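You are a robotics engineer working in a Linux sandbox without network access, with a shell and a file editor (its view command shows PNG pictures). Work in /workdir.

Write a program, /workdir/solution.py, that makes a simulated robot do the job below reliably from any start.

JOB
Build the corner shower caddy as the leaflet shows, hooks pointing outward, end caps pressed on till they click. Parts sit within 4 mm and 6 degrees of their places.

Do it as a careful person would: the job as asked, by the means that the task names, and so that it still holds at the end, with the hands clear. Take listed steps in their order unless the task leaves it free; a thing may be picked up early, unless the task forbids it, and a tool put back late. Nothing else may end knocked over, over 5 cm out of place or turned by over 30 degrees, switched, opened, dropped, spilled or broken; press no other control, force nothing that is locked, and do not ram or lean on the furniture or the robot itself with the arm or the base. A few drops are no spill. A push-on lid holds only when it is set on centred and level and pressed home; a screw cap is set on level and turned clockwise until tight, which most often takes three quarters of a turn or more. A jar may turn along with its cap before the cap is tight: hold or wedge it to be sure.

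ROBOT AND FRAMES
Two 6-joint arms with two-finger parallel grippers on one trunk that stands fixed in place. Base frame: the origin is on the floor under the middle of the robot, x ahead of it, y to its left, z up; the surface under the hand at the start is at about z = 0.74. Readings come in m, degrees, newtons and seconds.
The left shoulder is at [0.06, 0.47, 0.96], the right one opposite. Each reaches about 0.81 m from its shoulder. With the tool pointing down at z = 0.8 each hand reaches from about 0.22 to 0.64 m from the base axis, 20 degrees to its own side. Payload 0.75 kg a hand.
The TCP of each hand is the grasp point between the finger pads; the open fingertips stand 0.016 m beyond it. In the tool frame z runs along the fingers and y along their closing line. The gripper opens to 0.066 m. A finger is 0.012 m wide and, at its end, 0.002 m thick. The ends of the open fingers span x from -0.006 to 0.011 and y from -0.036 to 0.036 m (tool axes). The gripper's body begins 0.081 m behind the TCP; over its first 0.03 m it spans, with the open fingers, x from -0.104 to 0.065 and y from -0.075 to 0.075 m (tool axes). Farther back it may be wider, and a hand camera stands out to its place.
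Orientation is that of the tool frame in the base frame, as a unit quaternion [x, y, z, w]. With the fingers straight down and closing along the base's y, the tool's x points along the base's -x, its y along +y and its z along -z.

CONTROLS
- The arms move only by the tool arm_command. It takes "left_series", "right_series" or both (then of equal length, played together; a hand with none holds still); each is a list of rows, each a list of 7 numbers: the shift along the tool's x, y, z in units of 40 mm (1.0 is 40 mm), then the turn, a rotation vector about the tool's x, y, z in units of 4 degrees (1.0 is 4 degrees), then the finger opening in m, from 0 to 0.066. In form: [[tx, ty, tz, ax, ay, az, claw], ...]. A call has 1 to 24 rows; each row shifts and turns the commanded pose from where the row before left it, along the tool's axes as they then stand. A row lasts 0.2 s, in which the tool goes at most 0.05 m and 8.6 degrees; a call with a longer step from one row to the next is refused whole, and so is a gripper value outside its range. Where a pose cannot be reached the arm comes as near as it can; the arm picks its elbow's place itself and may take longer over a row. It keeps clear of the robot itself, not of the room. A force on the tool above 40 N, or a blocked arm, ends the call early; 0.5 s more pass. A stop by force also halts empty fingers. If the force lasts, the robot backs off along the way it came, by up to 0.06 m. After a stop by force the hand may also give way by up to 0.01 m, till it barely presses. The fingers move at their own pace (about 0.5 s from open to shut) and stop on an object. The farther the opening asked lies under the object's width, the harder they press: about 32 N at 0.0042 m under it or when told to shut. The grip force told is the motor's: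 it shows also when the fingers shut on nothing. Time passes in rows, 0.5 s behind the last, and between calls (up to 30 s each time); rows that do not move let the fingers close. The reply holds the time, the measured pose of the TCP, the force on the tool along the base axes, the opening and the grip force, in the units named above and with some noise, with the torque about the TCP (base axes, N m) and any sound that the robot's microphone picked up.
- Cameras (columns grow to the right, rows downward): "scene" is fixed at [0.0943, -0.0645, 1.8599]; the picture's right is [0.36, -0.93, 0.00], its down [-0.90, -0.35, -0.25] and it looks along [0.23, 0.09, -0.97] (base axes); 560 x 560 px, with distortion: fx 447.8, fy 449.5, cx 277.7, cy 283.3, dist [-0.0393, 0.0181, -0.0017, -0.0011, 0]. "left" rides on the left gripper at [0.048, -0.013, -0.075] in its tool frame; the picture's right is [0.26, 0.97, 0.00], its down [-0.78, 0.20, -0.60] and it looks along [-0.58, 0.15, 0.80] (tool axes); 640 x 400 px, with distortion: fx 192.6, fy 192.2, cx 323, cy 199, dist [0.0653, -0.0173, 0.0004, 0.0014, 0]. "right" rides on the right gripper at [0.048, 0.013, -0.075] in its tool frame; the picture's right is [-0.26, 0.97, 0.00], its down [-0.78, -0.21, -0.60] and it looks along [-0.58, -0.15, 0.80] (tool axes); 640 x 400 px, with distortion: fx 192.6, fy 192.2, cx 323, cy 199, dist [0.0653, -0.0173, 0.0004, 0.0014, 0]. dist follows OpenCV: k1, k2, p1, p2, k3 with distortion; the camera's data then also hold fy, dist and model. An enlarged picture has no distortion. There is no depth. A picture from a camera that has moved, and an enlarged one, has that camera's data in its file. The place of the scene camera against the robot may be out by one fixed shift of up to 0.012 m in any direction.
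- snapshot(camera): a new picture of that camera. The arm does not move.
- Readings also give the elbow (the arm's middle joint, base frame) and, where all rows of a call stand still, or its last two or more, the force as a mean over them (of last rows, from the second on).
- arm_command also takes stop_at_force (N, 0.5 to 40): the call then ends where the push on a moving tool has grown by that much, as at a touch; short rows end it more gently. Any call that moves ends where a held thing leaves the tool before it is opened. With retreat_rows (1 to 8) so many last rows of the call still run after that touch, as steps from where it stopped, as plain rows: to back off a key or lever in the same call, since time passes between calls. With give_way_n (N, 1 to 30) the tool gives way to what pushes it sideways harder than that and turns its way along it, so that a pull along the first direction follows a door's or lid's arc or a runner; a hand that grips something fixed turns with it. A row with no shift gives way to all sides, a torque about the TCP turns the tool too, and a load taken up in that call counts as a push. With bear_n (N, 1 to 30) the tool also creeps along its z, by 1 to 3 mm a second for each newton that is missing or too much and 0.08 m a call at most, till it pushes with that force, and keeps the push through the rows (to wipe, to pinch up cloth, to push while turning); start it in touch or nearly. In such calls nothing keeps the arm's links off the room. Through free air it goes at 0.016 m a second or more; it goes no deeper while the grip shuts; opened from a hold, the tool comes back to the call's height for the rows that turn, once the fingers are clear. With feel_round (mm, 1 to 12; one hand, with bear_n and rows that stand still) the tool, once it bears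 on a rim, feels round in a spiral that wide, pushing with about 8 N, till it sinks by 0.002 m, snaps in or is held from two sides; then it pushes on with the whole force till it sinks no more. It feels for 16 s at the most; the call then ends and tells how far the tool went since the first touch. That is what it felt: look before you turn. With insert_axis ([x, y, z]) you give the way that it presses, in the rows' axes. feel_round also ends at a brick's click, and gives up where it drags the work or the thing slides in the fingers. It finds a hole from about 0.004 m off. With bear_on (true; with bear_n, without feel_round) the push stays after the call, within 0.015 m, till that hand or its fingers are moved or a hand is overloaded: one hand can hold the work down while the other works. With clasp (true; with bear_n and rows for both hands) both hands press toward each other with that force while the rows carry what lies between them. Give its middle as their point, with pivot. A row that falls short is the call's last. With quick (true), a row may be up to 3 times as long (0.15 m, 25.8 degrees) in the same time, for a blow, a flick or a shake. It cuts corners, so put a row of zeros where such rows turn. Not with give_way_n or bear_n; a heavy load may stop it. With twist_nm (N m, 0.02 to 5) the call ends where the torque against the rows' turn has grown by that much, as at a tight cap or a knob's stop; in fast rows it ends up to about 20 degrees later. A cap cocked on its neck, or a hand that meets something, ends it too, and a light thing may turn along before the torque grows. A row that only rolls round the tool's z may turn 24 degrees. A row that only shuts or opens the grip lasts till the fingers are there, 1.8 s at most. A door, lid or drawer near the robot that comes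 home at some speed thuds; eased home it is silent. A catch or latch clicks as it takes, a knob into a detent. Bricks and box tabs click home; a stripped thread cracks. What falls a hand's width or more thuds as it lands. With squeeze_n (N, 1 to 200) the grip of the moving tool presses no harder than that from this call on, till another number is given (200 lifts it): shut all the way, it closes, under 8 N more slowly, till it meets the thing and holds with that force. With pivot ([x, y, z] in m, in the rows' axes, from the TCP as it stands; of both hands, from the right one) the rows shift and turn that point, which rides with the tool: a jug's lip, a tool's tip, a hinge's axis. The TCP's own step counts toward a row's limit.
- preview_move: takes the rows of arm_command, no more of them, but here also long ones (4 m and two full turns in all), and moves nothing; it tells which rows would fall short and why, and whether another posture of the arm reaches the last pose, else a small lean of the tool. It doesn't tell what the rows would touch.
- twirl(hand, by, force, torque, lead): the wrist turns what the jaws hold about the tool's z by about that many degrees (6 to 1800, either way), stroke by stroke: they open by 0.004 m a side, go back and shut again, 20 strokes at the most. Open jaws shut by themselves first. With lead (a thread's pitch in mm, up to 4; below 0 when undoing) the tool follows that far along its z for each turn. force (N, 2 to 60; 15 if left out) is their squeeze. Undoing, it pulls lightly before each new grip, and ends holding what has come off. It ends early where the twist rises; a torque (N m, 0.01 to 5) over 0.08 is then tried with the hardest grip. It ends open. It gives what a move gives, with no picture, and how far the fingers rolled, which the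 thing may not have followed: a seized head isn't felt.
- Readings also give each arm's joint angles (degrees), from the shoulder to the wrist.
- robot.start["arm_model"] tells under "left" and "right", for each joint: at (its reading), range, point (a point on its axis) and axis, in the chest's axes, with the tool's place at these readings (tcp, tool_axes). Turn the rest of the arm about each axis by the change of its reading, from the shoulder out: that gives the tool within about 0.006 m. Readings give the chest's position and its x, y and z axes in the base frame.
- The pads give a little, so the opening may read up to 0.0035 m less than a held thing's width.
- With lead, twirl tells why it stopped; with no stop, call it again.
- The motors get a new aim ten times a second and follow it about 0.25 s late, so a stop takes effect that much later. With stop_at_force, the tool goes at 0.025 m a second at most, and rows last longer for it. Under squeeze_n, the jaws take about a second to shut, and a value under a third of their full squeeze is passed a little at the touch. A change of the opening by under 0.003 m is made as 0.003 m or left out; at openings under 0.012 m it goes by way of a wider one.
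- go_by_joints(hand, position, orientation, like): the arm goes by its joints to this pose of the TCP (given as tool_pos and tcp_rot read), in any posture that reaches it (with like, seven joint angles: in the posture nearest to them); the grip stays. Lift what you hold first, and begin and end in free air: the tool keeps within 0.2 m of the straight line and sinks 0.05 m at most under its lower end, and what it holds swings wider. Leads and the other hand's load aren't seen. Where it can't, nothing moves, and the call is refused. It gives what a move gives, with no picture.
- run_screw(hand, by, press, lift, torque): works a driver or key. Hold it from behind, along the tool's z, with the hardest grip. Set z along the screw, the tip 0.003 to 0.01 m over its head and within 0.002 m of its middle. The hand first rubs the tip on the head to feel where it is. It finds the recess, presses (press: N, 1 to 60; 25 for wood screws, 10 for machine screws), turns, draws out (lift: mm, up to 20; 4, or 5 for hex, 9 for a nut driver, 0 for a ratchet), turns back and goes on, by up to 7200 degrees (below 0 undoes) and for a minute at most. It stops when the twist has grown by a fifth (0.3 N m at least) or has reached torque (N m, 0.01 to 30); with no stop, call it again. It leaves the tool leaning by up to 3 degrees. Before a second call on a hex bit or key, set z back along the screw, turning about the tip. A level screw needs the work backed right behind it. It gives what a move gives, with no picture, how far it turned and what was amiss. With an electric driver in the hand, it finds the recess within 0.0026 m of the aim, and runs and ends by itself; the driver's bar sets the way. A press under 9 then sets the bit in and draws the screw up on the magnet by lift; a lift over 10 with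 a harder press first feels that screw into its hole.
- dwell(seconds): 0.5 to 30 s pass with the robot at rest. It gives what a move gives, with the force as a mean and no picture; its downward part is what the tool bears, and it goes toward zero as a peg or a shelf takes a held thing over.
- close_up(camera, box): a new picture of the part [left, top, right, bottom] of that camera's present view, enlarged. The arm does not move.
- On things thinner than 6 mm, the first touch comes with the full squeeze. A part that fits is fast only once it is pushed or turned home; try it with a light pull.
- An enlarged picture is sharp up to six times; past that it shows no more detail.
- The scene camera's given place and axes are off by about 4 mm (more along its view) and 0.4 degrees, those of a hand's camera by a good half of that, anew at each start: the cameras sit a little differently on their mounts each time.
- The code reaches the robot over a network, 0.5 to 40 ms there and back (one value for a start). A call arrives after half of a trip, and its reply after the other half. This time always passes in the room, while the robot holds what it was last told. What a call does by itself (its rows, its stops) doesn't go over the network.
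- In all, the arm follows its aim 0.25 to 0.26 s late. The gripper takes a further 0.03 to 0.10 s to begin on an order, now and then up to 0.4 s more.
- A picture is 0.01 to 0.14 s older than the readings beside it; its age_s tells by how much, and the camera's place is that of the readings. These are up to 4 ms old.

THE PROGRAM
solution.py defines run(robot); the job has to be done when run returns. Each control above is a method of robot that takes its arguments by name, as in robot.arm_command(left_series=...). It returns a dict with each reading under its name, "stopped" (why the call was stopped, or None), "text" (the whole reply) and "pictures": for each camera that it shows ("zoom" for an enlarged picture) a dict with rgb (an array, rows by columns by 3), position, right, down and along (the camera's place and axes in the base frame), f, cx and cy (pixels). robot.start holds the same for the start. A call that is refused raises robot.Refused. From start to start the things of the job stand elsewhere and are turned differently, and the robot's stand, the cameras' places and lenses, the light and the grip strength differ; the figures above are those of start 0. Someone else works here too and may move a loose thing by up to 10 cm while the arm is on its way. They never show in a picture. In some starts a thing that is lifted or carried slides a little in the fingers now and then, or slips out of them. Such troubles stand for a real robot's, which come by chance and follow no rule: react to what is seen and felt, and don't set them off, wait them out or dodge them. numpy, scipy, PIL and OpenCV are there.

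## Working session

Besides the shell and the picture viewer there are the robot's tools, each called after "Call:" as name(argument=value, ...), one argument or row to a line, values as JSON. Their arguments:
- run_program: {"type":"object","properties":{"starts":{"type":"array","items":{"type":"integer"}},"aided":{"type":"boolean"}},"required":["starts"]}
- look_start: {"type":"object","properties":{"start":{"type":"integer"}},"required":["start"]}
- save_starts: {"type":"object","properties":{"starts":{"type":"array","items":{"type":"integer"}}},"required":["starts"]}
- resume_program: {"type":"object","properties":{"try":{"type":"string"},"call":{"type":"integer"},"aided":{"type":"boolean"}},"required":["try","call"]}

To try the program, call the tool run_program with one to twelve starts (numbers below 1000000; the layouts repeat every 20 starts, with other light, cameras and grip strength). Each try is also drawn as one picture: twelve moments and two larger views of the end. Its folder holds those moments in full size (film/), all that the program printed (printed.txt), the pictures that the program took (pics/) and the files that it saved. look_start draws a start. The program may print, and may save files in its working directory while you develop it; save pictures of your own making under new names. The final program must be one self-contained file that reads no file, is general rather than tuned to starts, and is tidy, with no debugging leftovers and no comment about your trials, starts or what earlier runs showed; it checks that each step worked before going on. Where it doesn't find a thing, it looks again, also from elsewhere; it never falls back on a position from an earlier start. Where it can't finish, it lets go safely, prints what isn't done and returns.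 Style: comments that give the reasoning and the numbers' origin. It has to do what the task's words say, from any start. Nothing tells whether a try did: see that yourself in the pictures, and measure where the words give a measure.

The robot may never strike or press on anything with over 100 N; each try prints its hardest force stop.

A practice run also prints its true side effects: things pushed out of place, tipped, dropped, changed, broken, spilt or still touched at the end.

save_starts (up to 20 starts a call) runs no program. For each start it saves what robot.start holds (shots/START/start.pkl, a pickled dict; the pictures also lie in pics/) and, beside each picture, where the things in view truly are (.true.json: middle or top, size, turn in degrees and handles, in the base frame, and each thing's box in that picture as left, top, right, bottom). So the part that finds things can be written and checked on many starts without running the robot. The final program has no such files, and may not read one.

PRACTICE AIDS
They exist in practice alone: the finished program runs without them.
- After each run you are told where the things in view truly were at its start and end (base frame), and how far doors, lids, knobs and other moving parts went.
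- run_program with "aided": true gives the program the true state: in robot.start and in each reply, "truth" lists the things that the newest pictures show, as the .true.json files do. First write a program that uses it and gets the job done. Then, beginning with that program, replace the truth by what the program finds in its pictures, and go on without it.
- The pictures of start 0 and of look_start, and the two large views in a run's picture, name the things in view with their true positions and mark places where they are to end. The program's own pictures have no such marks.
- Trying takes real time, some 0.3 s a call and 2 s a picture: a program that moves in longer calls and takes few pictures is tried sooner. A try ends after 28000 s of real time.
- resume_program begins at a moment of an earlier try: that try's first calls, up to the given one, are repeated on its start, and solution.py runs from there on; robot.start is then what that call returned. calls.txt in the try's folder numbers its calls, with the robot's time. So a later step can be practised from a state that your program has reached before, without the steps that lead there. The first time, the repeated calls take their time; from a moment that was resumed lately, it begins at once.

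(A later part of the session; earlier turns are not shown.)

Call:
run_program(
  starts=[83,84,85,88,89,90,91,92],
  aided=true,
)

```text
start 83: the program ran to its end; ended at 1051 s after 671 calls; force stops 0; side effects: none; picture: runs/040_start83/film.png
truly, at the start (base frame, m): caddy base middle [0.573, -0.04, 0.753], turned -87.0 degrees; hook shelf middle [0.569, 0.285, 0.75], turned -84.0 degrees; soap shelf middle [0.585, -0.364, 0.75], turned -86.0 degrees; long leg middle [0.389, 0.417, 0.812], turned -83.0 degrees; short leg middle [0.395, 0.367, 0.797], turned -83.0 degrees; long leg middle [0.406, 0.268, 0.812], turned -83.0 degrees; short leg middle [0.401, 0.318, 0.797], turned -83.0 degrees; long leg middle [0.412, 0.218, 0.812], turned -83.0 degrees; short leg middle [0.418, 0.169, 0.797], turned -83.0 degrees; flannel hook middle [0.41, -0.423, 0.777], turned -107.0 degrees; flannel hook middle [0.392, -0.48, 0.777], turned -107.0 degrees; drip pan middle [0.39, 0.069, 0.751], turned -7.0 degrees; soap pan middle [0.394, -0.018, 0.75], turned 14.0 degrees; drain grid middle [0.362, -0.109, 0.752], turned 0.0 degrees; rose soap middle [0.394, -0.184, 0.75], turned -7.0 degrees; brush pot middle [0.414, -0.302, 0.775], turned -86.0 degrees
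truly, at the end (base frame, m): caddy base middle [0.401, -0.001, 0.753], turned -91.0 degrees; hook shelf middle [0.396, -0.001, 0.86], turned -91.0 degrees; soap shelf middle [0.401, -0.001, 0.938], turned -91.0 degrees; long leg middle [0.366, -0.103, 0.812], turned -59.0 degrees; short leg middle [0.366, -0.104, 0.905], turned -47.0 degrees; long leg middle [0.368, 0.102, 0.812], turned -87.0 degrees; short leg middle [0.368, 0.102, 0.905], turned 164.0 degrees; long leg middle [0.47, -0.002, 0.812], turned -46.0 degrees; short leg middle [0.47, -0.001, 0.905], turned -32.0 degrees; flannel hook middle [0.301, 0.059, 0.859], turned -108.0 degrees; flannel hook middle [0.3, -0.059, 0.859], turned -74.0 degrees; drip pan middle [0.372, -0.001, 0.757], turned -91.0 degrees; soap pan middle [0.36, 0.0, 0.942], turned 89.0 degrees; drain grid middle [0.36, 0.001, 0.949], turned 89.0 degrees; rose soap middle [0.359, 0.001, 0.971], turned 88.0 degrees; brush pot middle [0.422, -0.001, 0.967], turned -143.0 degrees

start 84: the program ran to its end; ended at 1256 s after 782 calls; force stops 0; side effects: none; picture: runs/040_start84/film.png
truly, at the start (base frame, m): caddy base middle [0.61, -0.056, 0.753], turned -89.0 degrees; hook shelf middle [0.562, 0.247, 0.75], turned -86.0 degrees; soap shelf middle [0.606, -0.366, 0.75], turned -84.0 degrees; long leg middle [0.389, 0.382, 0.812], turned -86.0 degrees; short leg middle [0.392, 0.332, 0.797], turned -86.0 degrees; long leg middle [0.398, 0.232, 0.812], turned -86.0 degrees; short leg middle [0.395, 0.282, 0.797], turned -86.0 degrees; long leg middle [0.401, 0.182, 0.812], turned -86.0 degrees; short leg middle [0.404, 0.132, 0.797], turned -86.0 degrees; flannel hook middle [0.393, -0.413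, 0.777], turned -86.0 degrees; flannel hook middle [0.396, -0.473, 0.777], turned -86.0 degrees; drip pan middle [0.398, 0.052, 0.751], turned 1.0 degrees; soap pan middle [0.371, -0.031, 0.75], turned 12.0 degrees; drain grid middle [0.405, -0.116, 0.752], turned -6.0 degrees; rose soap middle [0.437, -0.19, 0.75], turned -8.0 degrees; brush pot middle [0.356, -0.287, 0.775], turned -82.0 degrees
truly, at the end (base frame, m): caddy base middle [0.409, -0.055, 0.753], turned -92.0 degrees; hook shelf middle [0.405, -0.054, 0.86], turned -92.0 degrees; soap shelf middle [0.41, -0.055, 0.938], turned -92.0 degrees; long leg middle [0.372, -0.156, 0.812], turned -64.0 degrees; short leg middle [0.372, -0.156, 0.905], turned -45.0 degrees; long leg middle [0.379, 0.049, 0.812], turned -45.0 degrees; short leg middle [0.379, 0.049, 0.905], turned 178.0 degrees; long leg middle [0.478, -0.057, 0.812], turned -149.0 degrees; short leg middle [0.479, -0.057, 0.905], turned -18.0 degrees; flannel hook middle [0.31, 0.007, 0.859], turned -109.0 degrees; flannel hook middle [0.307, -0.111, 0.859], turned -75.0 degrees; drip pan middle [0.38, -0.055, 0.757], turned -92.0 degrees; soap pan middle [0.367, -0.053, 0.942], turned 88.0 degrees; drain grid middle [0.369, -0.054, 0.949], turned 88.0 degrees; rose soap middle [0.368, -0.052, 0.971], turned 87.0 degrees; brush pot middle [0.43, -0.054, 0.967], turned -146.0 degrees

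start 85: the program ran to its end; ended at 1126 s after 722 calls; force stops 0; side effects: none; picture: runs/040_start85/film.png
truly, at the start (base frame, m): caddy base middle [0.607, -0.011, 0.753], turned -83.0 degrees; hook shelf middle [0.561, 0.307, 0.75], turned -99.0 degrees; soap shelf middle [0.587, -0.374, 0.75], turned -95.0 degrees; long leg middle [0.364, 0.417, 0.812], turned -85.0 degrees; short leg middle [0.368, 0.367, 0.797], turned -85.0 degrees; long leg middle [0.377, 0.267, 0.812], turned -85.0 degrees; short leg middle [0.372, 0.317, 0.797], turned -85.0 degrees; long leg middle [0.381, 0.217, 0.812], turned -85.0 degrees; short leg middle [0.385, 0.168, 0.797], turned -85.0 degrees; flannel hook middle [0.39, -0.38, 0.777], turned -79.0 degrees; flannel hook middle [0.402, -0.439, 0.777], turned -79.0 degrees; drip pan middle [0.376, 0.081, 0.751], turned -8.0 degrees; soap pan middle [0.397, -0.01, 0.75], turned -7.0 degrees; drain grid middle [0.362, -0.111, 0.752], turned 13.0 degrees; rose soap middle [0.35, -0.195, 0.75], turned -18.0 degrees; brush pot middle [0.405, -0.266, 0.775], turned -87.0 degrees
truly, at the end (base frame, m): caddy base middle [0.403, -0.014, 0.753], turned -92.0 degrees; hook shelf middle [0.399, -0.013, 0.86], turned -92.0 degrees; soap shelf middle [0.403, -0.013, 0.938], turned -92.0 degrees; long leg middle [0.366, -0.115, 0.812], turned -51.0 degrees; short leg middle [0.366, -0.115, 0.905], turned -46.0 degrees; long leg middle [0.372, 0.09, 0.812], turned -71.0 degrees; short leg middle [0.373, 0.091, 0.905], turned 161.0 degrees; long leg middle [0.472, -0.015, 0.812], turned -48.0 degrees; short leg middle [0.472, -0.015, 0.905], turned -16.0 degrees; flannel hook middle [0.304, 0.049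, 0.859], turned -109.0 degrees; flannel hook middle [0.301, -0.069, 0.859], turned -75.0 degrees; drip pan middle [0.374, -0.013, 0.757], turned -91.0 degrees; soap pan middle [0.361, -0.011, 0.942], turned -92.0 degrees; drain grid middle [0.362, -0.011, 0.949], turned 88.0 degrees; rose soap middle [0.362, -0.01, 0.971], turned 88.0 degrees; brush pot middle [0.424, -0.013, 0.967], turned 15.0 degrees

start 88: the program ran to its end; ended at 1019 s after 664 calls; force stops 0; side effects: none; picture: runs/040_start88/film.png
truly, at the start (base frame, m): caddy base middle [0.553, -0.003, 0.753], turned -92.0 degrees; hook shelf middle [0.559, 0.288, 0.75], turned -101.0 degrees; soap shelf middle [0.568, -0.322, 0.75], turned -81.0 degrees; long leg middle [0.394, 0.424, 0.812], turned -93.0 degrees; short leg middle [0.391, 0.374, 0.797], turned -93.0 degrees; long leg middle [0.385, 0.275, 0.812], turned -93.0 degrees; short leg middle [0.388, 0.324, 0.797], turned -93.0 degrees; long leg middle [0.383, 0.225, 0.812], turned -93.0 degrees; short leg middle [0.38, 0.175, 0.797], turned -93.0 degrees; flannel hook middle [0.402, -0.417, 0.777], turned -98.0 degrees; flannel hook middle [0.394, -0.477, 0.777], turned -98.0 degrees; drip pan middle [0.37, 0.103, 0.751], turned 6.0 degrees; soap pan middle [0.375, -0.022, 0.75], turned 15.0 degrees; drain grid middle [0.361, -0.12, 0.752], turned -1.0 degrees; rose soap middle [0.353, -0.192, 0.75], turned 22.0 degrees; brush pot middle [0.348, -0.273, 0.775], turned -109.0 degrees
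truly, at the end (base frame, m): caddy base middle [0.405, -0.009, 0.753], turned -91.0 degrees; hook shelf middle [0.401, -0.009, 0.86], turned -91.0 degrees; soap shelf middle [0.405, -0.008, 0.938], turned -91.0 degrees; long leg middle [0.369, -0.111, 0.812], turned -75.0 degrees; short leg middle [0.369, -0.11, 0.905], turned -75.0 degrees; long leg middle [0.373, 0.094, 0.812], turned -73.0 degrees; short leg middle [0.373, 0.094, 0.905], turned 148.0 degrees; long leg middle [0.474, -0.01, 0.812], turned -47.0 degrees; short leg middle [0.474, -0.01, 0.905], turned -31.0 degrees; flannel hook middle [0.306, 0.052, 0.859], turned -108.0 degrees; flannel hook middle [0.303, -0.066, 0.859], turned -74.0 degrees; drip pan middle [0.376, -0.009, 0.757], turned -90.0 degrees; soap pan middle [0.362, -0.007, 0.942], turned 89.0 degrees; drain grid middle [0.362, -0.007, 0.949], turned -91.0 degrees; rose soap middle [0.363, -0.005, 0.971], turned 88.0 degrees; brush pot middle [0.425, -0.008, 0.967], turned -172.0 degrees

start 89: the program ran to its end; ended at 1114 s after 705 calls; force stops 0; side effects: none; picture: runs/040_start89/film.png
truly, at the start (base frame, m): caddy base middle [0.564, -0.019, 0.753], turned -83.0 degrees; hook shelf middle [0.605, 0.289, 0.75], turned -83.0 degrees; soap shelf middle [0.618, -0.333, 0.75], turned -76.0 degrees; long leg middle [0.428, 0.414, 0.812], turned -91.0 degrees; short leg middle [0.427, 0.364, 0.797], turned -91.0 degrees; long leg middle [0.426, 0.264, 0.812], turned -91.0 degrees; short leg middle [0.427, 0.314, 0.797], turned -91.0 degrees; long leg middle [0.426, 0.214, 0.812], turned -91.0 degrees; short leg middle [0.425, 0.164, 0.797], turned -91.0 degrees; flannel hook middle [0.405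, -0.432, 0.777], turned -81.0 degrees; flannel hook middle [0.415, -0.491, 0.777], turned -81.0 degrees; drip pan middle [0.378, 0.079, 0.751], turned 21.0 degrees; soap pan middle [0.365, -0.027, 0.75], turned -1.0 degrees; drain grid middle [0.379, -0.108, 0.752], turned -3.0 degrees; rose soap middle [0.403, -0.178, 0.75], turned 15.0 degrees; brush pot middle [0.387, -0.303, 0.775], turned -112.0 degrees
truly, at the end (base frame, m): caddy base middle [0.412, -0.009, 0.753], turned -91.0 degrees; hook shelf middle [0.407, -0.009, 0.86], turned -91.0 degrees; soap shelf middle [0.412, -0.008, 0.938], turned -91.0 degrees; long leg middle [0.376, -0.111, 0.812], turned -61.0 degrees; short leg middle [0.376, -0.111, 0.905], turned -76.0 degrees; long leg middle [0.38, 0.094, 0.812], turned -75.0 degrees; short leg middle [0.38, 0.095, 0.905], turned 164.0 degrees; long leg middle [0.481, -0.01, 0.812], turned -46.0 degrees; short leg middle [0.481, -0.01, 0.905], turned -32.0 degrees; flannel hook middle [0.312, 0.052, 0.859], turned -108.0 degrees; flannel hook middle [0.31, -0.066, 0.859], turned -74.0 degrees; drip pan middle [0.383, -0.008, 0.757], turned -91.0 degrees; soap pan middle [0.371, -0.007, 0.942], turned 89.0 degrees; drain grid middle [0.371, -0.006, 0.949], turned 89.0 degrees; rose soap middle [0.37, -0.006, 0.971], turned 89.0 degrees; brush pot middle [0.432, -0.009, 0.967], turned -161.0 degrees

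start 90: the program ran to its end; ended at 1127 s after 717 calls; force stops 0; side effects: none; picture: runs/040_start90/film.png
truly, at the start (base frame, m): caddy base middle [0.599, -0.023, 0.753], turned -81.0 degrees; hook shelf middle [0.577, 0.266, 0.75], turned -90.0 degrees; soap shelf middle [0.568, -0.325, 0.75], turned -100.0 degrees; long leg middle [0.382, 0.4, 0.812], turned -93.0 degrees; short leg middle [0.38, 0.35, 0.797], turned -93.0 degrees; long leg middle [0.374, 0.25, 0.812], turned -93.0 degrees; short leg middle [0.377, 0.3, 0.797], turned -93.0 degrees; long leg middle [0.372, 0.2, 0.812], turned -93.0 degrees; short leg middle [0.369, 0.15, 0.797], turned -93.0 degrees; flannel hook middle [0.384, -0.416, 0.777], turned -85.0 degrees; flannel hook middle [0.389, -0.476, 0.777], turned -85.0 degrees; drip pan middle [0.403, 0.068, 0.751], turned 13.0 degrees; soap pan middle [0.389, -0.047, 0.75], turned -23.0 degrees; drain grid middle [0.386, -0.133, 0.752], turned 0.0 degrees; rose soap middle [0.339, -0.194, 0.75], turned 0.0 degrees; brush pot middle [0.351, -0.285, 0.775], turned -91.0 degrees
truly, at the end (base frame, m): caddy base middle [0.397, -0.029, 0.753], turned -91.0 degrees; hook shelf middle [0.393, -0.029, 0.86], turned -92.0 degrees; soap shelf middle [0.398, -0.029, 0.938], turned -91.0 degrees; long leg middle [0.361, -0.131, 0.812], turned -60.0 degrees; short leg middle [0.361, -0.131, 0.905], turned -47.0 degrees; long leg middle [0.366, 0.074, 0.812], turned -75.0 degrees; short leg middle [0.366, 0.075, 0.905], turned 178.0 degrees; long leg middle [0.467, -0.031, 0.812], turned 148.0 degrees; short leg middle [0.467, -0.031, 0.905], turned -32.0 degrees; flannel hook middle [0.298, 0.032, 0.859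], turned -109.0 degrees; flannel hook middle [0.295, -0.085, 0.859], turned -75.0 degrees; drip pan middle [0.369, -0.029, 0.757], turned 89.0 degrees; soap pan middle [0.357, -0.027, 0.942], turned 89.0 degrees; drain grid middle [0.356, -0.029, 0.949], turned 89.0 degrees; rose soap middle [0.357, -0.027, 0.971], turned -92.0 degrees; brush pot middle [0.418, -0.028, 0.967], turned -5.0 degrees

start 91: the program ran to its end; ended at 1093 s after 695 calls; force stops 0; side effects: none; picture: runs/040_start91/film.png
truly, at the start (base frame, m): caddy base middle [0.603, -0.041, 0.753], turned -91.0 degrees; hook shelf middle [0.587, 0.301, 0.75], turned -114.0 degrees; soap shelf middle [0.617, -0.363, 0.75], turned -92.0 degrees; long leg middle [0.366, 0.38, 0.812], turned -90.0 degrees; short leg middle [0.366, 0.33, 0.797], turned -90.0 degrees; long leg middle [0.365, 0.23, 0.812], turned -90.0 degrees; short leg middle [0.365, 0.28, 0.797], turned -90.0 degrees; long leg middle [0.365, 0.18, 0.812], turned -90.0 degrees; short leg middle [0.365, 0.13, 0.797], turned -90.0 degrees; flannel hook middle [0.414, -0.43, 0.777], turned -96.0 degrees; flannel hook middle [0.407, -0.489, 0.777], turned -96.0 degrees; drip pan middle [0.377, 0.054, 0.751], turned 2.0 degrees; soap pan middle [0.39, -0.022, 0.75], turned 0.0 degrees; drain grid middle [0.425, -0.108, 0.752], turned 13.0 degrees; rose soap middle [0.43, -0.197, 0.75], turned 7.0 degrees; brush pot middle [0.34, -0.203, 0.775], turned -100.0 degrees
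truly, at the end (base frame, m): caddy base middle [0.403, -0.047, 0.753], turned -91.0 degrees; hook shelf middle [0.399, -0.047, 0.86], turned -91.0 degrees; soap shelf middle [0.403, -0.047, 0.938], turned -91.0 degrees; long leg middle [0.368, -0.149, 0.812], turned -62.0 degrees; short leg middle [0.368, -0.149, 0.905], turned 150.0 degrees; long leg middle [0.371, 0.057, 0.812], turned -74.0 degrees; short leg middle [0.371, 0.057, 0.905], turned 179.0 degrees; long leg middle [0.472, -0.048, 0.812], turned 149.0 degrees; short leg middle [0.472, -0.048, 0.905], turned -32.0 degrees; flannel hook middle [0.303, 0.014, 0.859], turned -108.0 degrees; flannel hook middle [0.302, -0.104, 0.859], turned -74.0 degrees; drip pan middle [0.374, -0.046, 0.757], turned 89.0 degrees; soap pan middle [0.361, -0.046, 0.942], turned 89.0 degrees; drain grid middle [0.361, -0.043, 0.949], turned 88.0 degrees; rose soap middle [0.361, -0.044, 0.971], turned -92.0 degrees; brush pot middle [0.423, -0.047, 0.967], turned -146.0 degrees

start 92: the program ran to its end; ended at 1242 s after 763 calls; force stops 0; side effects: none; picture: runs/040_start92/film.png
truly, at the start (base frame, m): caddy base middle [0.605, -0.046, 0.753], turned -85.0 degrees; hook shelf middle [0.607, 0.318, 0.75], turned -100.0 degrees; soap shelf middle [0.621, -0.347, 0.75], turned -67.0 degrees; long leg middle [0.388, 0.408, 0.812], turned -82.0 degrees; short leg middle [0.395, 0.359, 0.797], turned -82.0 degrees; long leg middle [0.41, 0.26, 0.812], turned -82.0 degrees; short leg middle [0.402, 0.309, 0.797], turned -82.0 degrees; long leg middle [0.417, 0.21, 0.812], turned -82.0 degrees; short leg middle [0.424, 0.161, 0.797], turned -82.0 degrees; flannel hook middle [0.422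, -0.43, 0.777], turned -91.0 degrees; flannel hook middle [0.421, -0.49, 0.777], turned -91.0 degrees; drip pan middle [0.408, 0.08, 0.751], turned 10.0 degrees; soap pan middle [0.441, -0.016, 0.75], turned 11.0 degrees; drain grid middle [0.444, -0.102, 0.752], turned 11.0 degrees; rose soap middle [0.351, -0.174, 0.75], turned 22.0 degrees; brush pot middle [0.401, -0.312, 0.775], turned -56.0 degrees
truly, at the end (base frame, m): caddy base middle [0.403, -0.014, 0.753], turned -92.0 degrees; hook shelf middle [0.398, -0.014, 0.86], turned -92.0 degrees; soap shelf middle [0.403, -0.014, 0.938], turned -92.0 degrees; long leg middle [0.366, -0.116, 0.812], turned -60.0 degrees; short leg middle [0.366, -0.116, 0.905], turned 147.0 degrees; long leg middle [0.372, 0.089, 0.812], turned -75.0 degrees; short leg middle [0.372, 0.09, 0.905], turned 179.0 degrees; long leg middle [0.472, -0.016, 0.812], turned -47.0 degrees; short leg middle [0.473, -0.016, 0.905], turned -33.0 degrees; flannel hook middle [0.304, 0.049, 0.859], turned -109.0 degrees; flannel hook middle [0.3, -0.069, 0.859], turned -75.0 degrees; drip pan middle [0.374, -0.014, 0.757], turned -92.0 degrees; soap pan middle [0.362, -0.012, 0.942], turned 88.0 degrees; drain grid middle [0.362, -0.012, 0.949], turned 88.0 degrees; rose soap middle [0.362, -0.012, 0.971], turned 87.0 degrees; brush pot middle [0.423, -0.014, 0.967], turned 46.0 degrees
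```

```bash
cd /workdir; cat dev/res.sh; sh dev/res.sh 040 "XXXX" | cut -c1-200; python3 dev/treach.py 040 | sed 's/np.float64//g' | cut -c1-260
```

```text
for d in runs/$1_start*; do echo == $d; grep -E "RESULT|NUDGE|FALLEN|ROUGH|TEXT|MISHAP|HAND OVER|DROPPING|PRINT|PRESS HOME" $d/log.txt | grep -v -E "heard: (thud|snap)" | grep -v -E "$2" | sed -E 's/^ *([0-9]+) +[0-9]+ +/\1 /; s/ \[[^]]*\] ([0-9.-]+)$/ h\1/; s/there is no way to take the .*/noway/' | cut -c1-120; done
== runs/040_start83
55 MISHAP the drain grid is not where it was
671 PRINT The caddy is built.
== runs/040_start84
63 TEXT ['stopped in row 8 (right hand): the held thing left the tool; the commanded pose is now the measured one']
63 MISHAP the right arm stopped in row 8 (right hand): the held thing left the tool; the commanded pose is now the measu
782 PRINT The caddy is built.
== runs/040_start85
38 MISHAP the soap is not where it was
46 FALLEN soap 0.96 [ 0.45 -0.2   0.76] 180 h10.1
115 ROUGH soap
722 PRINT The caddy is built.
== runs/040_start88
664 PRINT The caddy is built.
== runs/040_start89
94 TEXT ['stopped in row 8 (left hand): the held thing left the tool; the commanded pose is now the measured one']
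94 MISHAP the left arm stopped in row 8 (left hand): the held thing left the tool; the commanded pose is now the measure
705 PRINT The caddy is built.
== runs/040_start90
147 MISHAP the drip pan is not where it was
717 PRINT The caddy is built.
== runs/040_start91
695 PRINT The caddy is built.
== runs/040_start92
763 PRINT The caddy is built.
base 9 pcts [-0.38  0.36  1.45  2.32] [((2.54), '040_start89', [3.62, 0.01, 0.07, 1.26]), ((1.18), '040_start85', [1.35, 0.0, 0.04, 1.6]), ((0.77), '040_start91', [1.45, 0.03, 0.09, 1.28]), ((0.5), '040_start92', [3.97, 0.01, 0.05, 1.66]), ((0.36), '040_start8
    check pcts [[3.97, 0.02, 0.05, 1.45], [121.28, 0.05, 0.08, 5.42], [122.38, 0.13, 0.09, 5.79]]
drip pan 8 pcts [-0.32  0.37  1.74  2.1 ] [((2.19), '040_start83', [0.76, 0.4, 0.21, 0.22]), ((1.55), '040_start90', [0.95, 0.31, 1.74, 0.35]), ((0.8), '040_start91', [1.47, 0.29, 1.59, 0.0]), ((0.4), '040_start88', [0.84, 0.42, 1.25, 0.43]), ((0.34), '040_sta
    check pcts [[0.9, 0.32, 1.06, 0.1], [1.48, 0.5, 1.64, 0.37], [1.51, 0.64, 1.72, 0.42]]
long leg 24 pcts [0.03 0.34 0.63 0.79] [((0.87), '040_start90', [0.26, 0.22, 0.12, 0.0]), ((0.69), '040_start84', [0.19, 0.39, 0.05, 0.0]), ((0.63), '040_start88', [0.62, 0.26, 0.03, 0.0]), ((0.63), '040_start90', [0.16, 0.33, 0.14, 0.0]), ((0.6), '040_start85
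    check pcts [[0.42, 0.22, 0.07, 0.0], [0.61, 0.36, 0.15, 0.0], [0.92, 0.43, 0.2, 0.0]]
hook shelf 8 pcts [0.6  1.03 1.19 1.21] [((1.22), '040_start88', [0.7, 0.41, 0.07, 0.18]), ((1.18), '040_start84', [0.38, 0.61, 0.02, 0.06]), ((1.18), '040_start90', [0.2, 0.49, 0.03, 0.03]), ((1.12), '040_start85', [0.47, 0.41, 0.06, 0.04]), ((0.94), '040_sta
    check pcts [[0.46, 0.44, 0.06, 0.12], [0.77, 0.55, 0.09, 0.21], [0.91, 0.6, 0.1, 0.26]]
short leg 24 pcts [0.2  0.55 0.74 1.91] [((2.68), '040_start85', [0.57, 0.36, 0.19, 0.0]), ((1.0), '040_start90', [1.33, 0.41, 0.19, 0.0]), ((0.75), '040_start84', [0.33, 0.21, 0.1, 0.0]), ((0.72), '040_start83', [1.08, 0.33, 0.22, 0.0]), ((0.7), '040_start92'
    check pcts [[0.58, 0.32, 0.16, 0.0], [1.07, 0.44, 0.25, 0.0], [1.25, 0.48, 0.32, 0.0]]
soap shelf 8 pcts [0.47 0.66 0.92 1.  ] [((1.02), '040_start85', [0.42, 0.76, 0.05, 0.17]), ((0.88), '040_start92', [0.57, 0.86, 0.07, 0.05]), ((0.84), '040_start90', [0.36, 0.95, 0.12, 0.02]), ((0.68), '040_start83', [1.44, 0.88, 0.04, 0.28]), ((0.65), '040_s
    check pcts [[0.47, 0.87, 0.06, 0.1], [1.18, 0.94, 0.16, 0.2], [1.39, 0.95, 0.17, 0.26]]
end cap 24 pcts [1.41 1.73 1.93 2.08] [((2.2), '040_start92', [0.49, 0.37, 0.44, 0.0]), ((1.95), '040_start84', [0.78, 0.65, 0.29, 0.0]), ((1.94), '040_start89', [0.39, 0.55, 0.15, 0.0]), ((1.92), '040_start88', [1.05, 0.58, 0.22, 0.0]), ((1.9), '040_start89',
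    check pcts [[0.37, 0.44, 0.38, 0.0], [0.76, 0.58, 0.51, 0.0], [0.93, 0.62, 0.55, 0.0]]
soap pan 8 pcts [-0.52 -0.24  0.02  0.07] [((0.08), '040_start89', [1.66, 0.18, 0.36, 0.15]), ((-0.0), '040_start88', [0.95, 0.42, 0.31, 0.08]), ((-0.2), '040_start83', [0.14, 0.65, 0.25, 0.51]), ((-0.23), '040_start84', [0.44, 0.34, 0.23, 0.02]), ((-0.26), '0
    check pcts [[0.91, 0.34, 0.24, 0.16], [1.37, 0.55, 0.43, 0.49], [1.6, 0.63, 0.55, 0.51]]
brush pot 8 pcts [-0.58 -0.4  -0.28 -0.27] [((-0.27), '040_start84', [1.0, 0.72, 0.22, 0.0]), ((-0.29), '040_start89', [0.87, 0.6, 0.29, 0.0]), ((-0.34), '040_start88', [0.98, 0.64, 0.26, 0.0]), ((-0.4), '040_start90', [1.37, 0.67, 0.18, 0.0]), ((-0.41), '040_
    check pcts [[0.96, 0.66, 0.22, 0.0], [1.12, 0.73, 0.27, 0.0], [1.32, 0.75, 0.29, 0.0]]
drain grid 8 pcts [0.87 2.52 3.36 3.38] [((3.38), '040_start83', [0.93, 0.42, 0.08, 0.4]), ((3.35), '040_start85', [0.45, 0.35, 0.1, 0.38]), ((3.3), '040_start89', [0.36, 0.27, 0.17, 0.34]), ((2.8), '040_start84', [1.51, 0.34, 0.2, 0.06]), ((2.24), '040_start9
    check pcts [[0.69, 0.32, 0.15, 0.36], [1.93, 0.42, 0.19, 0.53], [2.03, 0.42, 0.2, 0.71]]
soap 8 pcts [-0.12  0.5   1.53  1.85] [((1.93), '040_start85', [0.9, 0.13, 0.24, 0.4]), ((1.36), '040_start89', [1.08, 0.23, 0.33, 0.03]), ((0.94), '040_start83', [0.48, 0.02, 0.11, 0.3]), ((0.6), '040_start91', [0.38, 0.02, 0.09, 0.45]), ((0.41), '040_start90
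    check pcts [[0.81, 0.08, 0.18, 0.43], [1.48, 0.25, 0.37, 0.66], [2.22, 0.28, 0.43, 0.88]]
```

```bash
cd /workdir && awk '$1>=50 && $1<=75' runs/040_start84/log.txt | grep -v "match\|guesses" | cut -c1-170 | head -40; echo; awk '$1>=84 && $1<=104' runs/040_start89/log.txt | grep -v "match\|guesses" | cut -c1-170 | head -30; echo;  awk '$1>=36 && $1<=150' runs/040_start85/log.txt | grep  "soap \|soap$\|ASIDE\|MISHAP" | grep -v "match\|shelf\|soap pan" | cut -c1-170 | head -40
```

```text
 52  170     lower 1 [-0.9  -0.48  0.22] [0.7, 0.3, 4.5]
 53  170     lower -2 [-0.65 -0.48  0.03] [-4.1, -1.6, 9.3]
 56  172 ASIDE drain grid
 56  173  choose drain grid 4.01 ('right', (array([-5.,  0., 24.]), 10, 46))
 56  174  choose drain grid 4.25 ('right', (array([-5.,  0., 24.]), 10, 46))
 56  174   spot [ 0.45 -0.58  0.74] 120.0 [0. 0. 1.] True
 56  174   travel right [ 0.4  -0.11  0.8 ] room 25.0 via 0.8 [48. 36. 88. -7. 52. 65.]
 58  177   look pick drain grid [0.92] rest [0.73]
 58  177   truth drain grid [1.25 1.92 0.46] yaw 0.75 tilt 0.09 0
 61  180   at grasp [ 0.24  0.15 -0.61]
 62  181   width 45.0 46 [ 0.54  1.03 -0.99] 32.9
 62  181   travel right [ 0.44 -0.57  0.79] room 25.0 via 0.85 [-13.  23. 114.  -9.  38.  63.]
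 63  183   TEXT ['stopped in row 8 (right hand): the held thing left the tool; the commanded pose is now the measured one']
 63  183 MISHAP the right arm stopped in row 8 (right hand): the held thing left the tool; the commanded pose is now the measured one
 65  184   travel right [ 0.37 -0.25  1.05] room 25.0 via 0.88 [ 35.  -7. 101.   3.  69.   4.]
 68  198    CONFIRM drain grid 0.74 [ 0.44 -0.16  0.74] 0
 68  198 ASIDE drain grid
 68  199  choose drain grid 4.62 ('right', (array([-5.,  0., 25.]), 20, 46))
 68  199  choose drain grid 4.59 ('right', (array([-5.,  0., 24.]), 10, 46))
 68  199   spot [ 0.45 -0.58  0.74] 120.0 [0. 0. 1.] True
 68  200   travel right [ 0.43 -0.15  0.8 ] room 25.0 via 0.8 [43. 37. 85. -9. 58. 94.]
 70  206   look pick drain grid [0.93] rest [0.83]
 70  206   truth drain grid [2.41 2.49 0.6 ] yaw 0.5 tilt 0.09 0

 86  202 ASIDE drip pan
 86  202  choose drip pan 4.87 ('left', (array([ 0.,  0., 16.]), 10, 56))
 86  203  choose drip pan 4.86 ('left', (array([ 0.,  0., 16.]), 10, 56))
 86  203   spot [0.46 0.52 0.74] 60.0 [0. 0. 1.] True
 86  203   travel right [ 0.34 -0.33  1.03] room 25.0 via 0.8 [ 28. -18. 116.  -1.  67.   6.]
 87  205   travel left [0.38 0.08 0.8 ] room 25.0 via 0.8 [-56.  41.  81.  14.  58. -84.]
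 89  208   look pick drip pan [0.77] rest [0.76]
 89  208   truth drip pan [-1.39 -1.9  -0.17] yaw 0.46 tilt 0.15 0
 92  210   at grasp [-0.94  0.84 -0.49]
 93  211   width 54.8 56 [-0.93  0.79 -0.62] 32.8
 93  212   travel left [0.46 0.52 0.79] room 25.0 via 0.94 [  2.  26. 113.  18.  37. -70.]
 94  213   TEXT ['stopped in row 8 (left hand): the held thing left the tool; the commanded pose is now the measured one']
 94  213 MISHAP the left arm stopped in row 8 (left hand): the held thing left the tool; the commanded pose is now the measured one
 96  215   travel left [0.3  0.16 1.13] room 25.0 via 0.93 [-54.  -5.  84.   2.  82.  -1.]
 99  219    CONFIRM drip pan 0.94 [0.36 0.07 0.74] 0
 99  219 ASIDE drip pan
 99  219  choose drip pan 5.05 ('left', (array([ 0.,  0., 16.]), 10, 56))
 99  219  choose drip pan 4.94 ('left', (array([ 0.,  0., 16.]), 10, 56))
 99  219   spot [0.46 0.52 0.74] 60.0 [0. 0. 1.] True
 99  219   travel left [0.36 0.07 0.8 ] room 25.0 via 0.8 [-58.  41.  79.  14.  60. -92.]
101  222   look pick drip pan [0.75] rest [0.76]
101  222   truth drip pan [-2.36 -1.93 -0.07] yaw 0.32 tilt 0.05 0

 37  133   look pick soap [0.] rest [0.53]
 37  133   truth soap [-58.64   7.74   0.03] yaw 1.14 tilt 0.03 0
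 38  135   look pick soap [0.] rest [0.52]
 38  135   truth soap [-97.32  10.45  -1.03] yaw 2.39 tilt 0.68 0
 38  135 MISHAP the soap is not where it was
 42  140   guesses soap 0.79751045 [(array([ 0.45, -0.2 ]), [156, 12, 120, 48, 84])]
 46  160    FALLEN soap 0.96 [ 0.45 -0.2   0.76] 180 [7.73 7.79 7.79 7.79 0.94 7.5 ] 10.1
 46  160   truth soap [3.54 5.2  0.71] yaw 83.15 tilt 179.91 0
 46  160 ASIDE drain grid
 81  213 ASIDE drip pan
115  255 ASIDE soap
115  256  choose soap 19.55 ('right', (array([ 0.,  0., 10.]), 179, 43.11409344422011))
115  256 ROUGH soap
119  262   look pick soap [0.89] rest [0.94]
119  262   truth soap [1.03 5.49 0.56] yaw 34.66 tilt 179.35 0
125  271   look hover soap [0.93] rest [0.8]
125  271   truth soap [2.26 5.53 1.48] yaw 18.8 tilt 178.31 2
134  279   guesses soap 0.81141615 [(array([ 0.49, -0.22]), [0, 36, 144, 72, 108])]
135  281    CONFIRM soap 0.97 [ 0.48 -0.22  0.74] 0
```

```bash
cd /workdir && export OMP_NUM_THREADS=1; awk '$1>=40 && $1<=46' runs/040_start85/log.txt | cut -c1-150 | head -20; python3 - <<'EOF'
import sys;sys.path.insert(0,'dev')
from sub import *
sub(W,'''        for T in self.tumbles(thing, views, point):
            self.estimate.restore(start)
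''','''        for T in self.tumbles(thing, views, point):
            if thing is self.soap and tilt_of(T) > 90:  # it is the same both ways up
                T = T @ shift(z=thing.height) @ turn("x", 180)
            self.estimate.restore(start)
''')
EOF
sed -n 1,95p dev/s1_geom.py; sed -n 1,150p dev/s3_vision.py
```

```text
 40  137   travel right [ 0.31 -0.24  1.03] room 25.0 via 0.82 [ 43. -11. 109.  -2.  71.  -1.]
 42  140    match ['hook shelf', 'soap shelf'] [0.82]
 42  140   guesses soap 0.79751045 [(array([ 0.45, -0.2 ]), [156, 12, 120, 48, 84])]
 42  140    match ['soap'] [0.44 0.44 0.44 0.44 0.44 0.44]
 42  140    match ['soap'] [0.29 0.31 0.39 0.36 0.36 0.32]
 42  140    match ['soap'] [0.37 0.31 0.28 0.29 0.37 0.21]
 42  141    match ['soap'] [0.25 0.28 0.35 0.21 0.25]
 42  141    match ['soap'] [0.25 0.33 0.2  0.36 0.33 0.34]
 42  141   travel left [0.44 0.02 0.97] room 25.0 via 0.97 [-39.  28.  80. -51.  46.  72.]
 44  144    match ['hook shelf', 'soap shelf'] [0.83]
 46  145    match ['hook shelf', 'soap shelf'] [0.83]
 46  160    match ['soap'] [0.96]
 46  160    FALLEN soap 0.96 [ 0.45 -0.2   0.76] 180 [7.73 7.79 7.79 7.79 0.94 7.5 ] 10.1
 46  160   truth soap [3.54 5.2  0.71] yaw 83.15 tilt 179.91 0
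 46  160 ASIDE drain grid
 46  160  choose drain grid 3.78 ('right', (array([-5.,  0., 24.]), 10, 46))
 46  161  choose drain grid 4.13 ('right', (array([-5.,  0., 24.]), 10, 46))
 46  161   spot [ 0.45 -0.54  0.74] 120.0 [0. 0. 1.] True
 46  161   travel left [0.34 0.33 1.03] room 25.0 via 0.96 [-26. -18. 116.  -2.  67.  -2.]
"""Build the corner shower caddy in the order of its leaflet.

The parts fit to about half a millimetre, while the soft arms are several millimetres and degrees
from where they read. So everything is lined up by eye: the program knows the shape of each part and
of the fingers, and fits their edges to the pictures from the two hands. One Kalman filter holds the
poses of all parts together with the errors of the arms, the cameras and the grips.

Each part is looked at before it is gripped, over its seat, and after it is let go. Whatever is not
as expected raises a Mishap; the program then finds out how things stand and goes on from there.

Poses are in metres. Sizes, gaps and tolerances are in millimetres, angles in degrees.
"""

from itertools import product

import cv2
import numpy as np
from scipy.spatial import ConvexHull, cKDTree
from scipy.spatial.transform import Rotation

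MM = 0.001
DEG = np.pi / 180
TABLE_Z = 0.74
UP = np.array([0.0, 0.0, 1.0])


# ---------------------------------------------------------------------------
# Poses: 4 x 4 matrices, in metres
# ---------------------------------------------------------------------------

def pose(position=(0, 0, 0), rotation=None):
    T = np.eye(4)
    T[:3, 3] = position
    if rotation is not None:
        T[:3, :3] = rotation
    return T


def shift(x=0.0, y=0.0, z=0.0):
    """A translation given in millimetres."""
    return pose(np.array([x, y, z]) * MM)


def lifted(T, millimetres):
    return shift(z=millimetres) @ T


def turn(axis, degrees):
    return pose(rotation=cv2.Rodrigues(np.eye(3)["xyz".index(axis)] * degrees * DEG)[0])


def inv(T):
    return pose(-T[:3, :3].T @ T[:3, 3], T[:3, :3].T)


def apply(T, points):
    return np.asarray(points) @ T[:3, :3].T + T[:3, 3]


def from_vector(d):
    """The pose for a shift d[:3] and a rotation vector d[3:]."""
    return pose(d[:3], cv2.Rodrigues(np.array(d[3:], float))[0])


def to_vector(T):
    return np.r_[T[:3, 3], Rotation.from_matrix(T[:3, :3]).as_rotvec()]


def between(A, B, fraction):
    """Straight line and shortest turn from pose A to pose B."""
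    return A @ from_vector(to_vector(inv(A) @ B) * fraction)


def unit(v):
    v = np.asarray(v, float)
    return v / np.maximum(np.linalg.norm(v, axis=-1, keepdims=True), 1e-12)


def length(v):
    return np.linalg.norm(v, axis=-1)


def yaw_of(T):
    """Turn about the vertical in degrees, whatever the lean."""
    return np.arctan2(T[1, 0] - T[0, 1], T[0, 0] + T[1, 1]) / DEG


def tilt_of(T):
    return np.arccos(np.clip(T[2, 2], -1, 1)) / DEG


def flat(T):
    """The same place and heading, standing on the table."""
    return pose((T[0, 3], T[1, 3], TABLE_Z)) @ turn("z", yaw_of(T))



# ---------------------------------------------------------------------------
# Vision: the edges of the known shapes are fitted to the edges in the pictures
# ---------------------------------------------------------------------------

# Colours are compared as differences of logarithms, which takes out a camera's gain and
# cast. The rows give brightness and two hues; hue counts double, as shadows leave it alone.
OPPONENT = np.array([[0.33, 0.34, 0.33], [0.8, -0.8, 0.0], [0.45, 0.45, -0.9]], np.float32)
DARK_FLOOR = 22.0  # grey levels added before the logarithm, so that grain in the dark stays small
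NEAREST = 0.008    # m in front of a lens


def tone(rgb):
    return np.log(np.asarray(rgb, np.float32) + DARK_FLOOR) @ OPPONENT.T


class Body:
    """Something with a pose. It rides on a parent (None: the room) near an anchor; how far
    it is off that anchor is a set of unknowns in the estimate."""

    def __init__(self, estimate, solids=(), parent=None, unknowns=6):
        self.estimate, self.solids, self.parent = estimate, solids, parent
        self.anchor, self.basis = np.eye(4), np.eye(6, unknowns)
        self.slot = estimate.enrol(self, unknowns)

    @property
    def offset(self):
        return from_vector(self.basis @ self.estimate.state[self.slot])

    @property
    def T(self):
        return (np.eye(4) if self.parent is None else self.parent.T) @ self.anchor @ self.offset

    @property
    def doubt(self):
        return self.basis @ self.estimate.cov[self.slot, self.slot] @ self.basis.T

    def rides_on(self, other):
        return self is other or (self.parent is not None and self.parent.rides_on(other))

    def put(self, parent, T, sigma):
        """Forget all about this body but that it rides on this parent and is now near T."""
        self.parent, self.anchor = parent, T if parent is None else inv(parent.T) @ T
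        self.fade(0.0, sigma)

    def fade(self, keep, sigma):
        """Keep this share of each unknown, and fill the rest with fresh doubt."""
        keep = np.broadcast_to(keep, len(sigma))
        self.estimate.state[self.slot] *= keep
        self.estimate.cov[self.slot] *= keep[:, None]
        self.estimate.cov[:, self.slot] *= keep
        self.loosen(sigma * np.sqrt(1 - keep ** 2))

    def loosen(self, sigma):
        self.estimate.cov[self.slot, self.slot] += np.diag(sigma ** 2 + 1e-12)


class View:
    """A picture as a pinhole camera would have taken it. It holds good till that camera moves."""

    def __init__(self, picture, camera):
        self.camera = camera
        self.f = float(picture["f"])
        self.centre = np.array([picture["cx"], picture["cy"]], float)
        self.rgb = np.ascontiguousarray(picture["rgb"], np.uint8)
        self.size = np.array(self.rgb.shape[1::-1])
        self.valid = np.ones(self.rgb.shape[:2], bool)
        if picture.get("dist") is not None:
            ideal = np.array([[self.f, 0, self.centre[0]], [0, self.f, self.centre[1]], [0, 0, 1]])
            real = ideal.copy()
            real[1, 1] = picture.get("fy", self.f)
            x, y = cv2.initUndistortRectifyMap(real, np.asarray(picture["dist"], float), None, ideal,
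                                               tuple(map(int, self.size)), cv2.CV_32FC1)
            self.rgb = cv2.remap(self.rgb, x, y, cv2.INTER_CUBIC, borderMode=cv2.BORDER_REPLICATE)
            self.valid = (x > 1) & (y > 1) & (x < self.size[0] - 2) & (y < self.size[1] - 2)
        self.cache = {}

    @property
    def T(self):
        return self.camera.T

    def pixels(self, points):
        """Pixels of points given in the camera's axes."""
        return points[..., :2] / np.maximum(points[..., 2:], 1e-4) * self.f + self.centre

    def inside(self, pixels):
        ok = np.all((pixels > 2) & (pixels < self.size - 3), -1)
        index = np.where(ok[..., None], pixels, 0).astype(int)
        return ok & self.valid[index[..., 1], index[..., 0]]

    def slopes(self, blur):
        """The blurred picture, its tone gradients along x and y, and their level in plain areas."""
        if blur not in self.cache:
            soft = cv2.GaussianBlur(self.rgb.astype(np.float32), (0, 0), blur)
            tones = tone(soft)
            gx = cv2.Sobel(tones, -1, 1, 0, scale=1 / 8)
            gy = cv2.Sobel(tones, -1, 0, 1, scale=1 / 8)
            grain = float(np.median(length(gx[::5, ::5])))
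            self.cache[blur] = soft, gx, gy, max(3.5 * grain, 0.014 / blur)
        return self.cache[blur]


def cast(view, bodies, pixels):
    """Depth and expected tone of what lies behind each pixel, and whether that tone is certain."""
    rays = np.c_[(pixels - view.centre) / view.f, np.ones(len(pixels))]
    depth = np.full(len(rays), np.inf)
    colour = np.tile(np.array(TABLE_COLOUR, float), (len(rays), 1))
    certain = np.ones(len(rays), bool)
    to_camera = inv(view.T)
    for body in bodies:
        T = to_camera @ body.T
        eye = inv(T)[:3, 3]
        for solid in body.solids:
            corners = apply(T, solid.vertices)
            if corners[:, 2].max() < NEAREST:
                continue
            chosen = np.arange(len(rays))
            if corners[:, 2].min() > 1e-3:
                box = view.pixels(corners)
                chosen = np.flatnonzero(np.all((pixels > box.min(0)) & (pixels < box.max(0)), 1))
            height = solid.normals @ eye - solid.offsets
            front = np.flatnonzero(height > 1e-9)
            if not len(chosen) or not len(front):
                continue
            # A ray meets a quad if it passes on the inner side of all four of its edges.
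            quads = corners[solid.quads[front]]
            sides = np.cross(np.roll(quads, -1, 1), quads).astype(np.float32)
            some = rays[chosen].astype(np.float32)
            hit = some @ sides[:, 0].T >= 0
            for k in (1, 2, 3):
                hit &= some @ sides[:, k].T >= 0
            ray, face = np.nonzero(hit)
            ray, face = chosen[ray], front[face]
            slant = np.sum((solid.normals[face] @ T[:3, :3].T) * rays[ray], 1)
            distance = height[face] / np.maximum(-slant, 1e-9)
            order = np.argsort(-distance)
            order = order[(distance[order] < depth[ray[order]]) & (distance[order] > NEAREST)]
            ray, face = ray[order], face[order]
            depth[ray] = distance[order]
            # The light comes from above: upright faces are about 0.6 as bright as level ones.
            light = 0.6 + 0.4 * np.clip(solid.normals[face] @ body.T[2, :3], -0.3, 1)
            colour[ray] = light[:, None] * solid.colour
            certain[ray] = solid.colour is not STEEL
    return depth, tone(colour), certain


class Lines:
    """Points on the edges of the wanted bodies that a view should show, with the step in tone
    expected across each. The other bodies only hide them or form their background."""
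```

```bash
cd /workdir && export OMP_NUM_THREADS=1; python3 build.py final && awk 'length>120' solution.py | head; wc -l solution.py; grep -n "dev\.\|#D\|open(" solution.py | head; python3 -m pyflakes solution.py 2>&1 | head; cp solution.py backup/final_041.py; rm -rf runs/03[0-6]*/v/*look.pkl
```

```text
2285 solution.py
python3.13: No module named pyflakes
```

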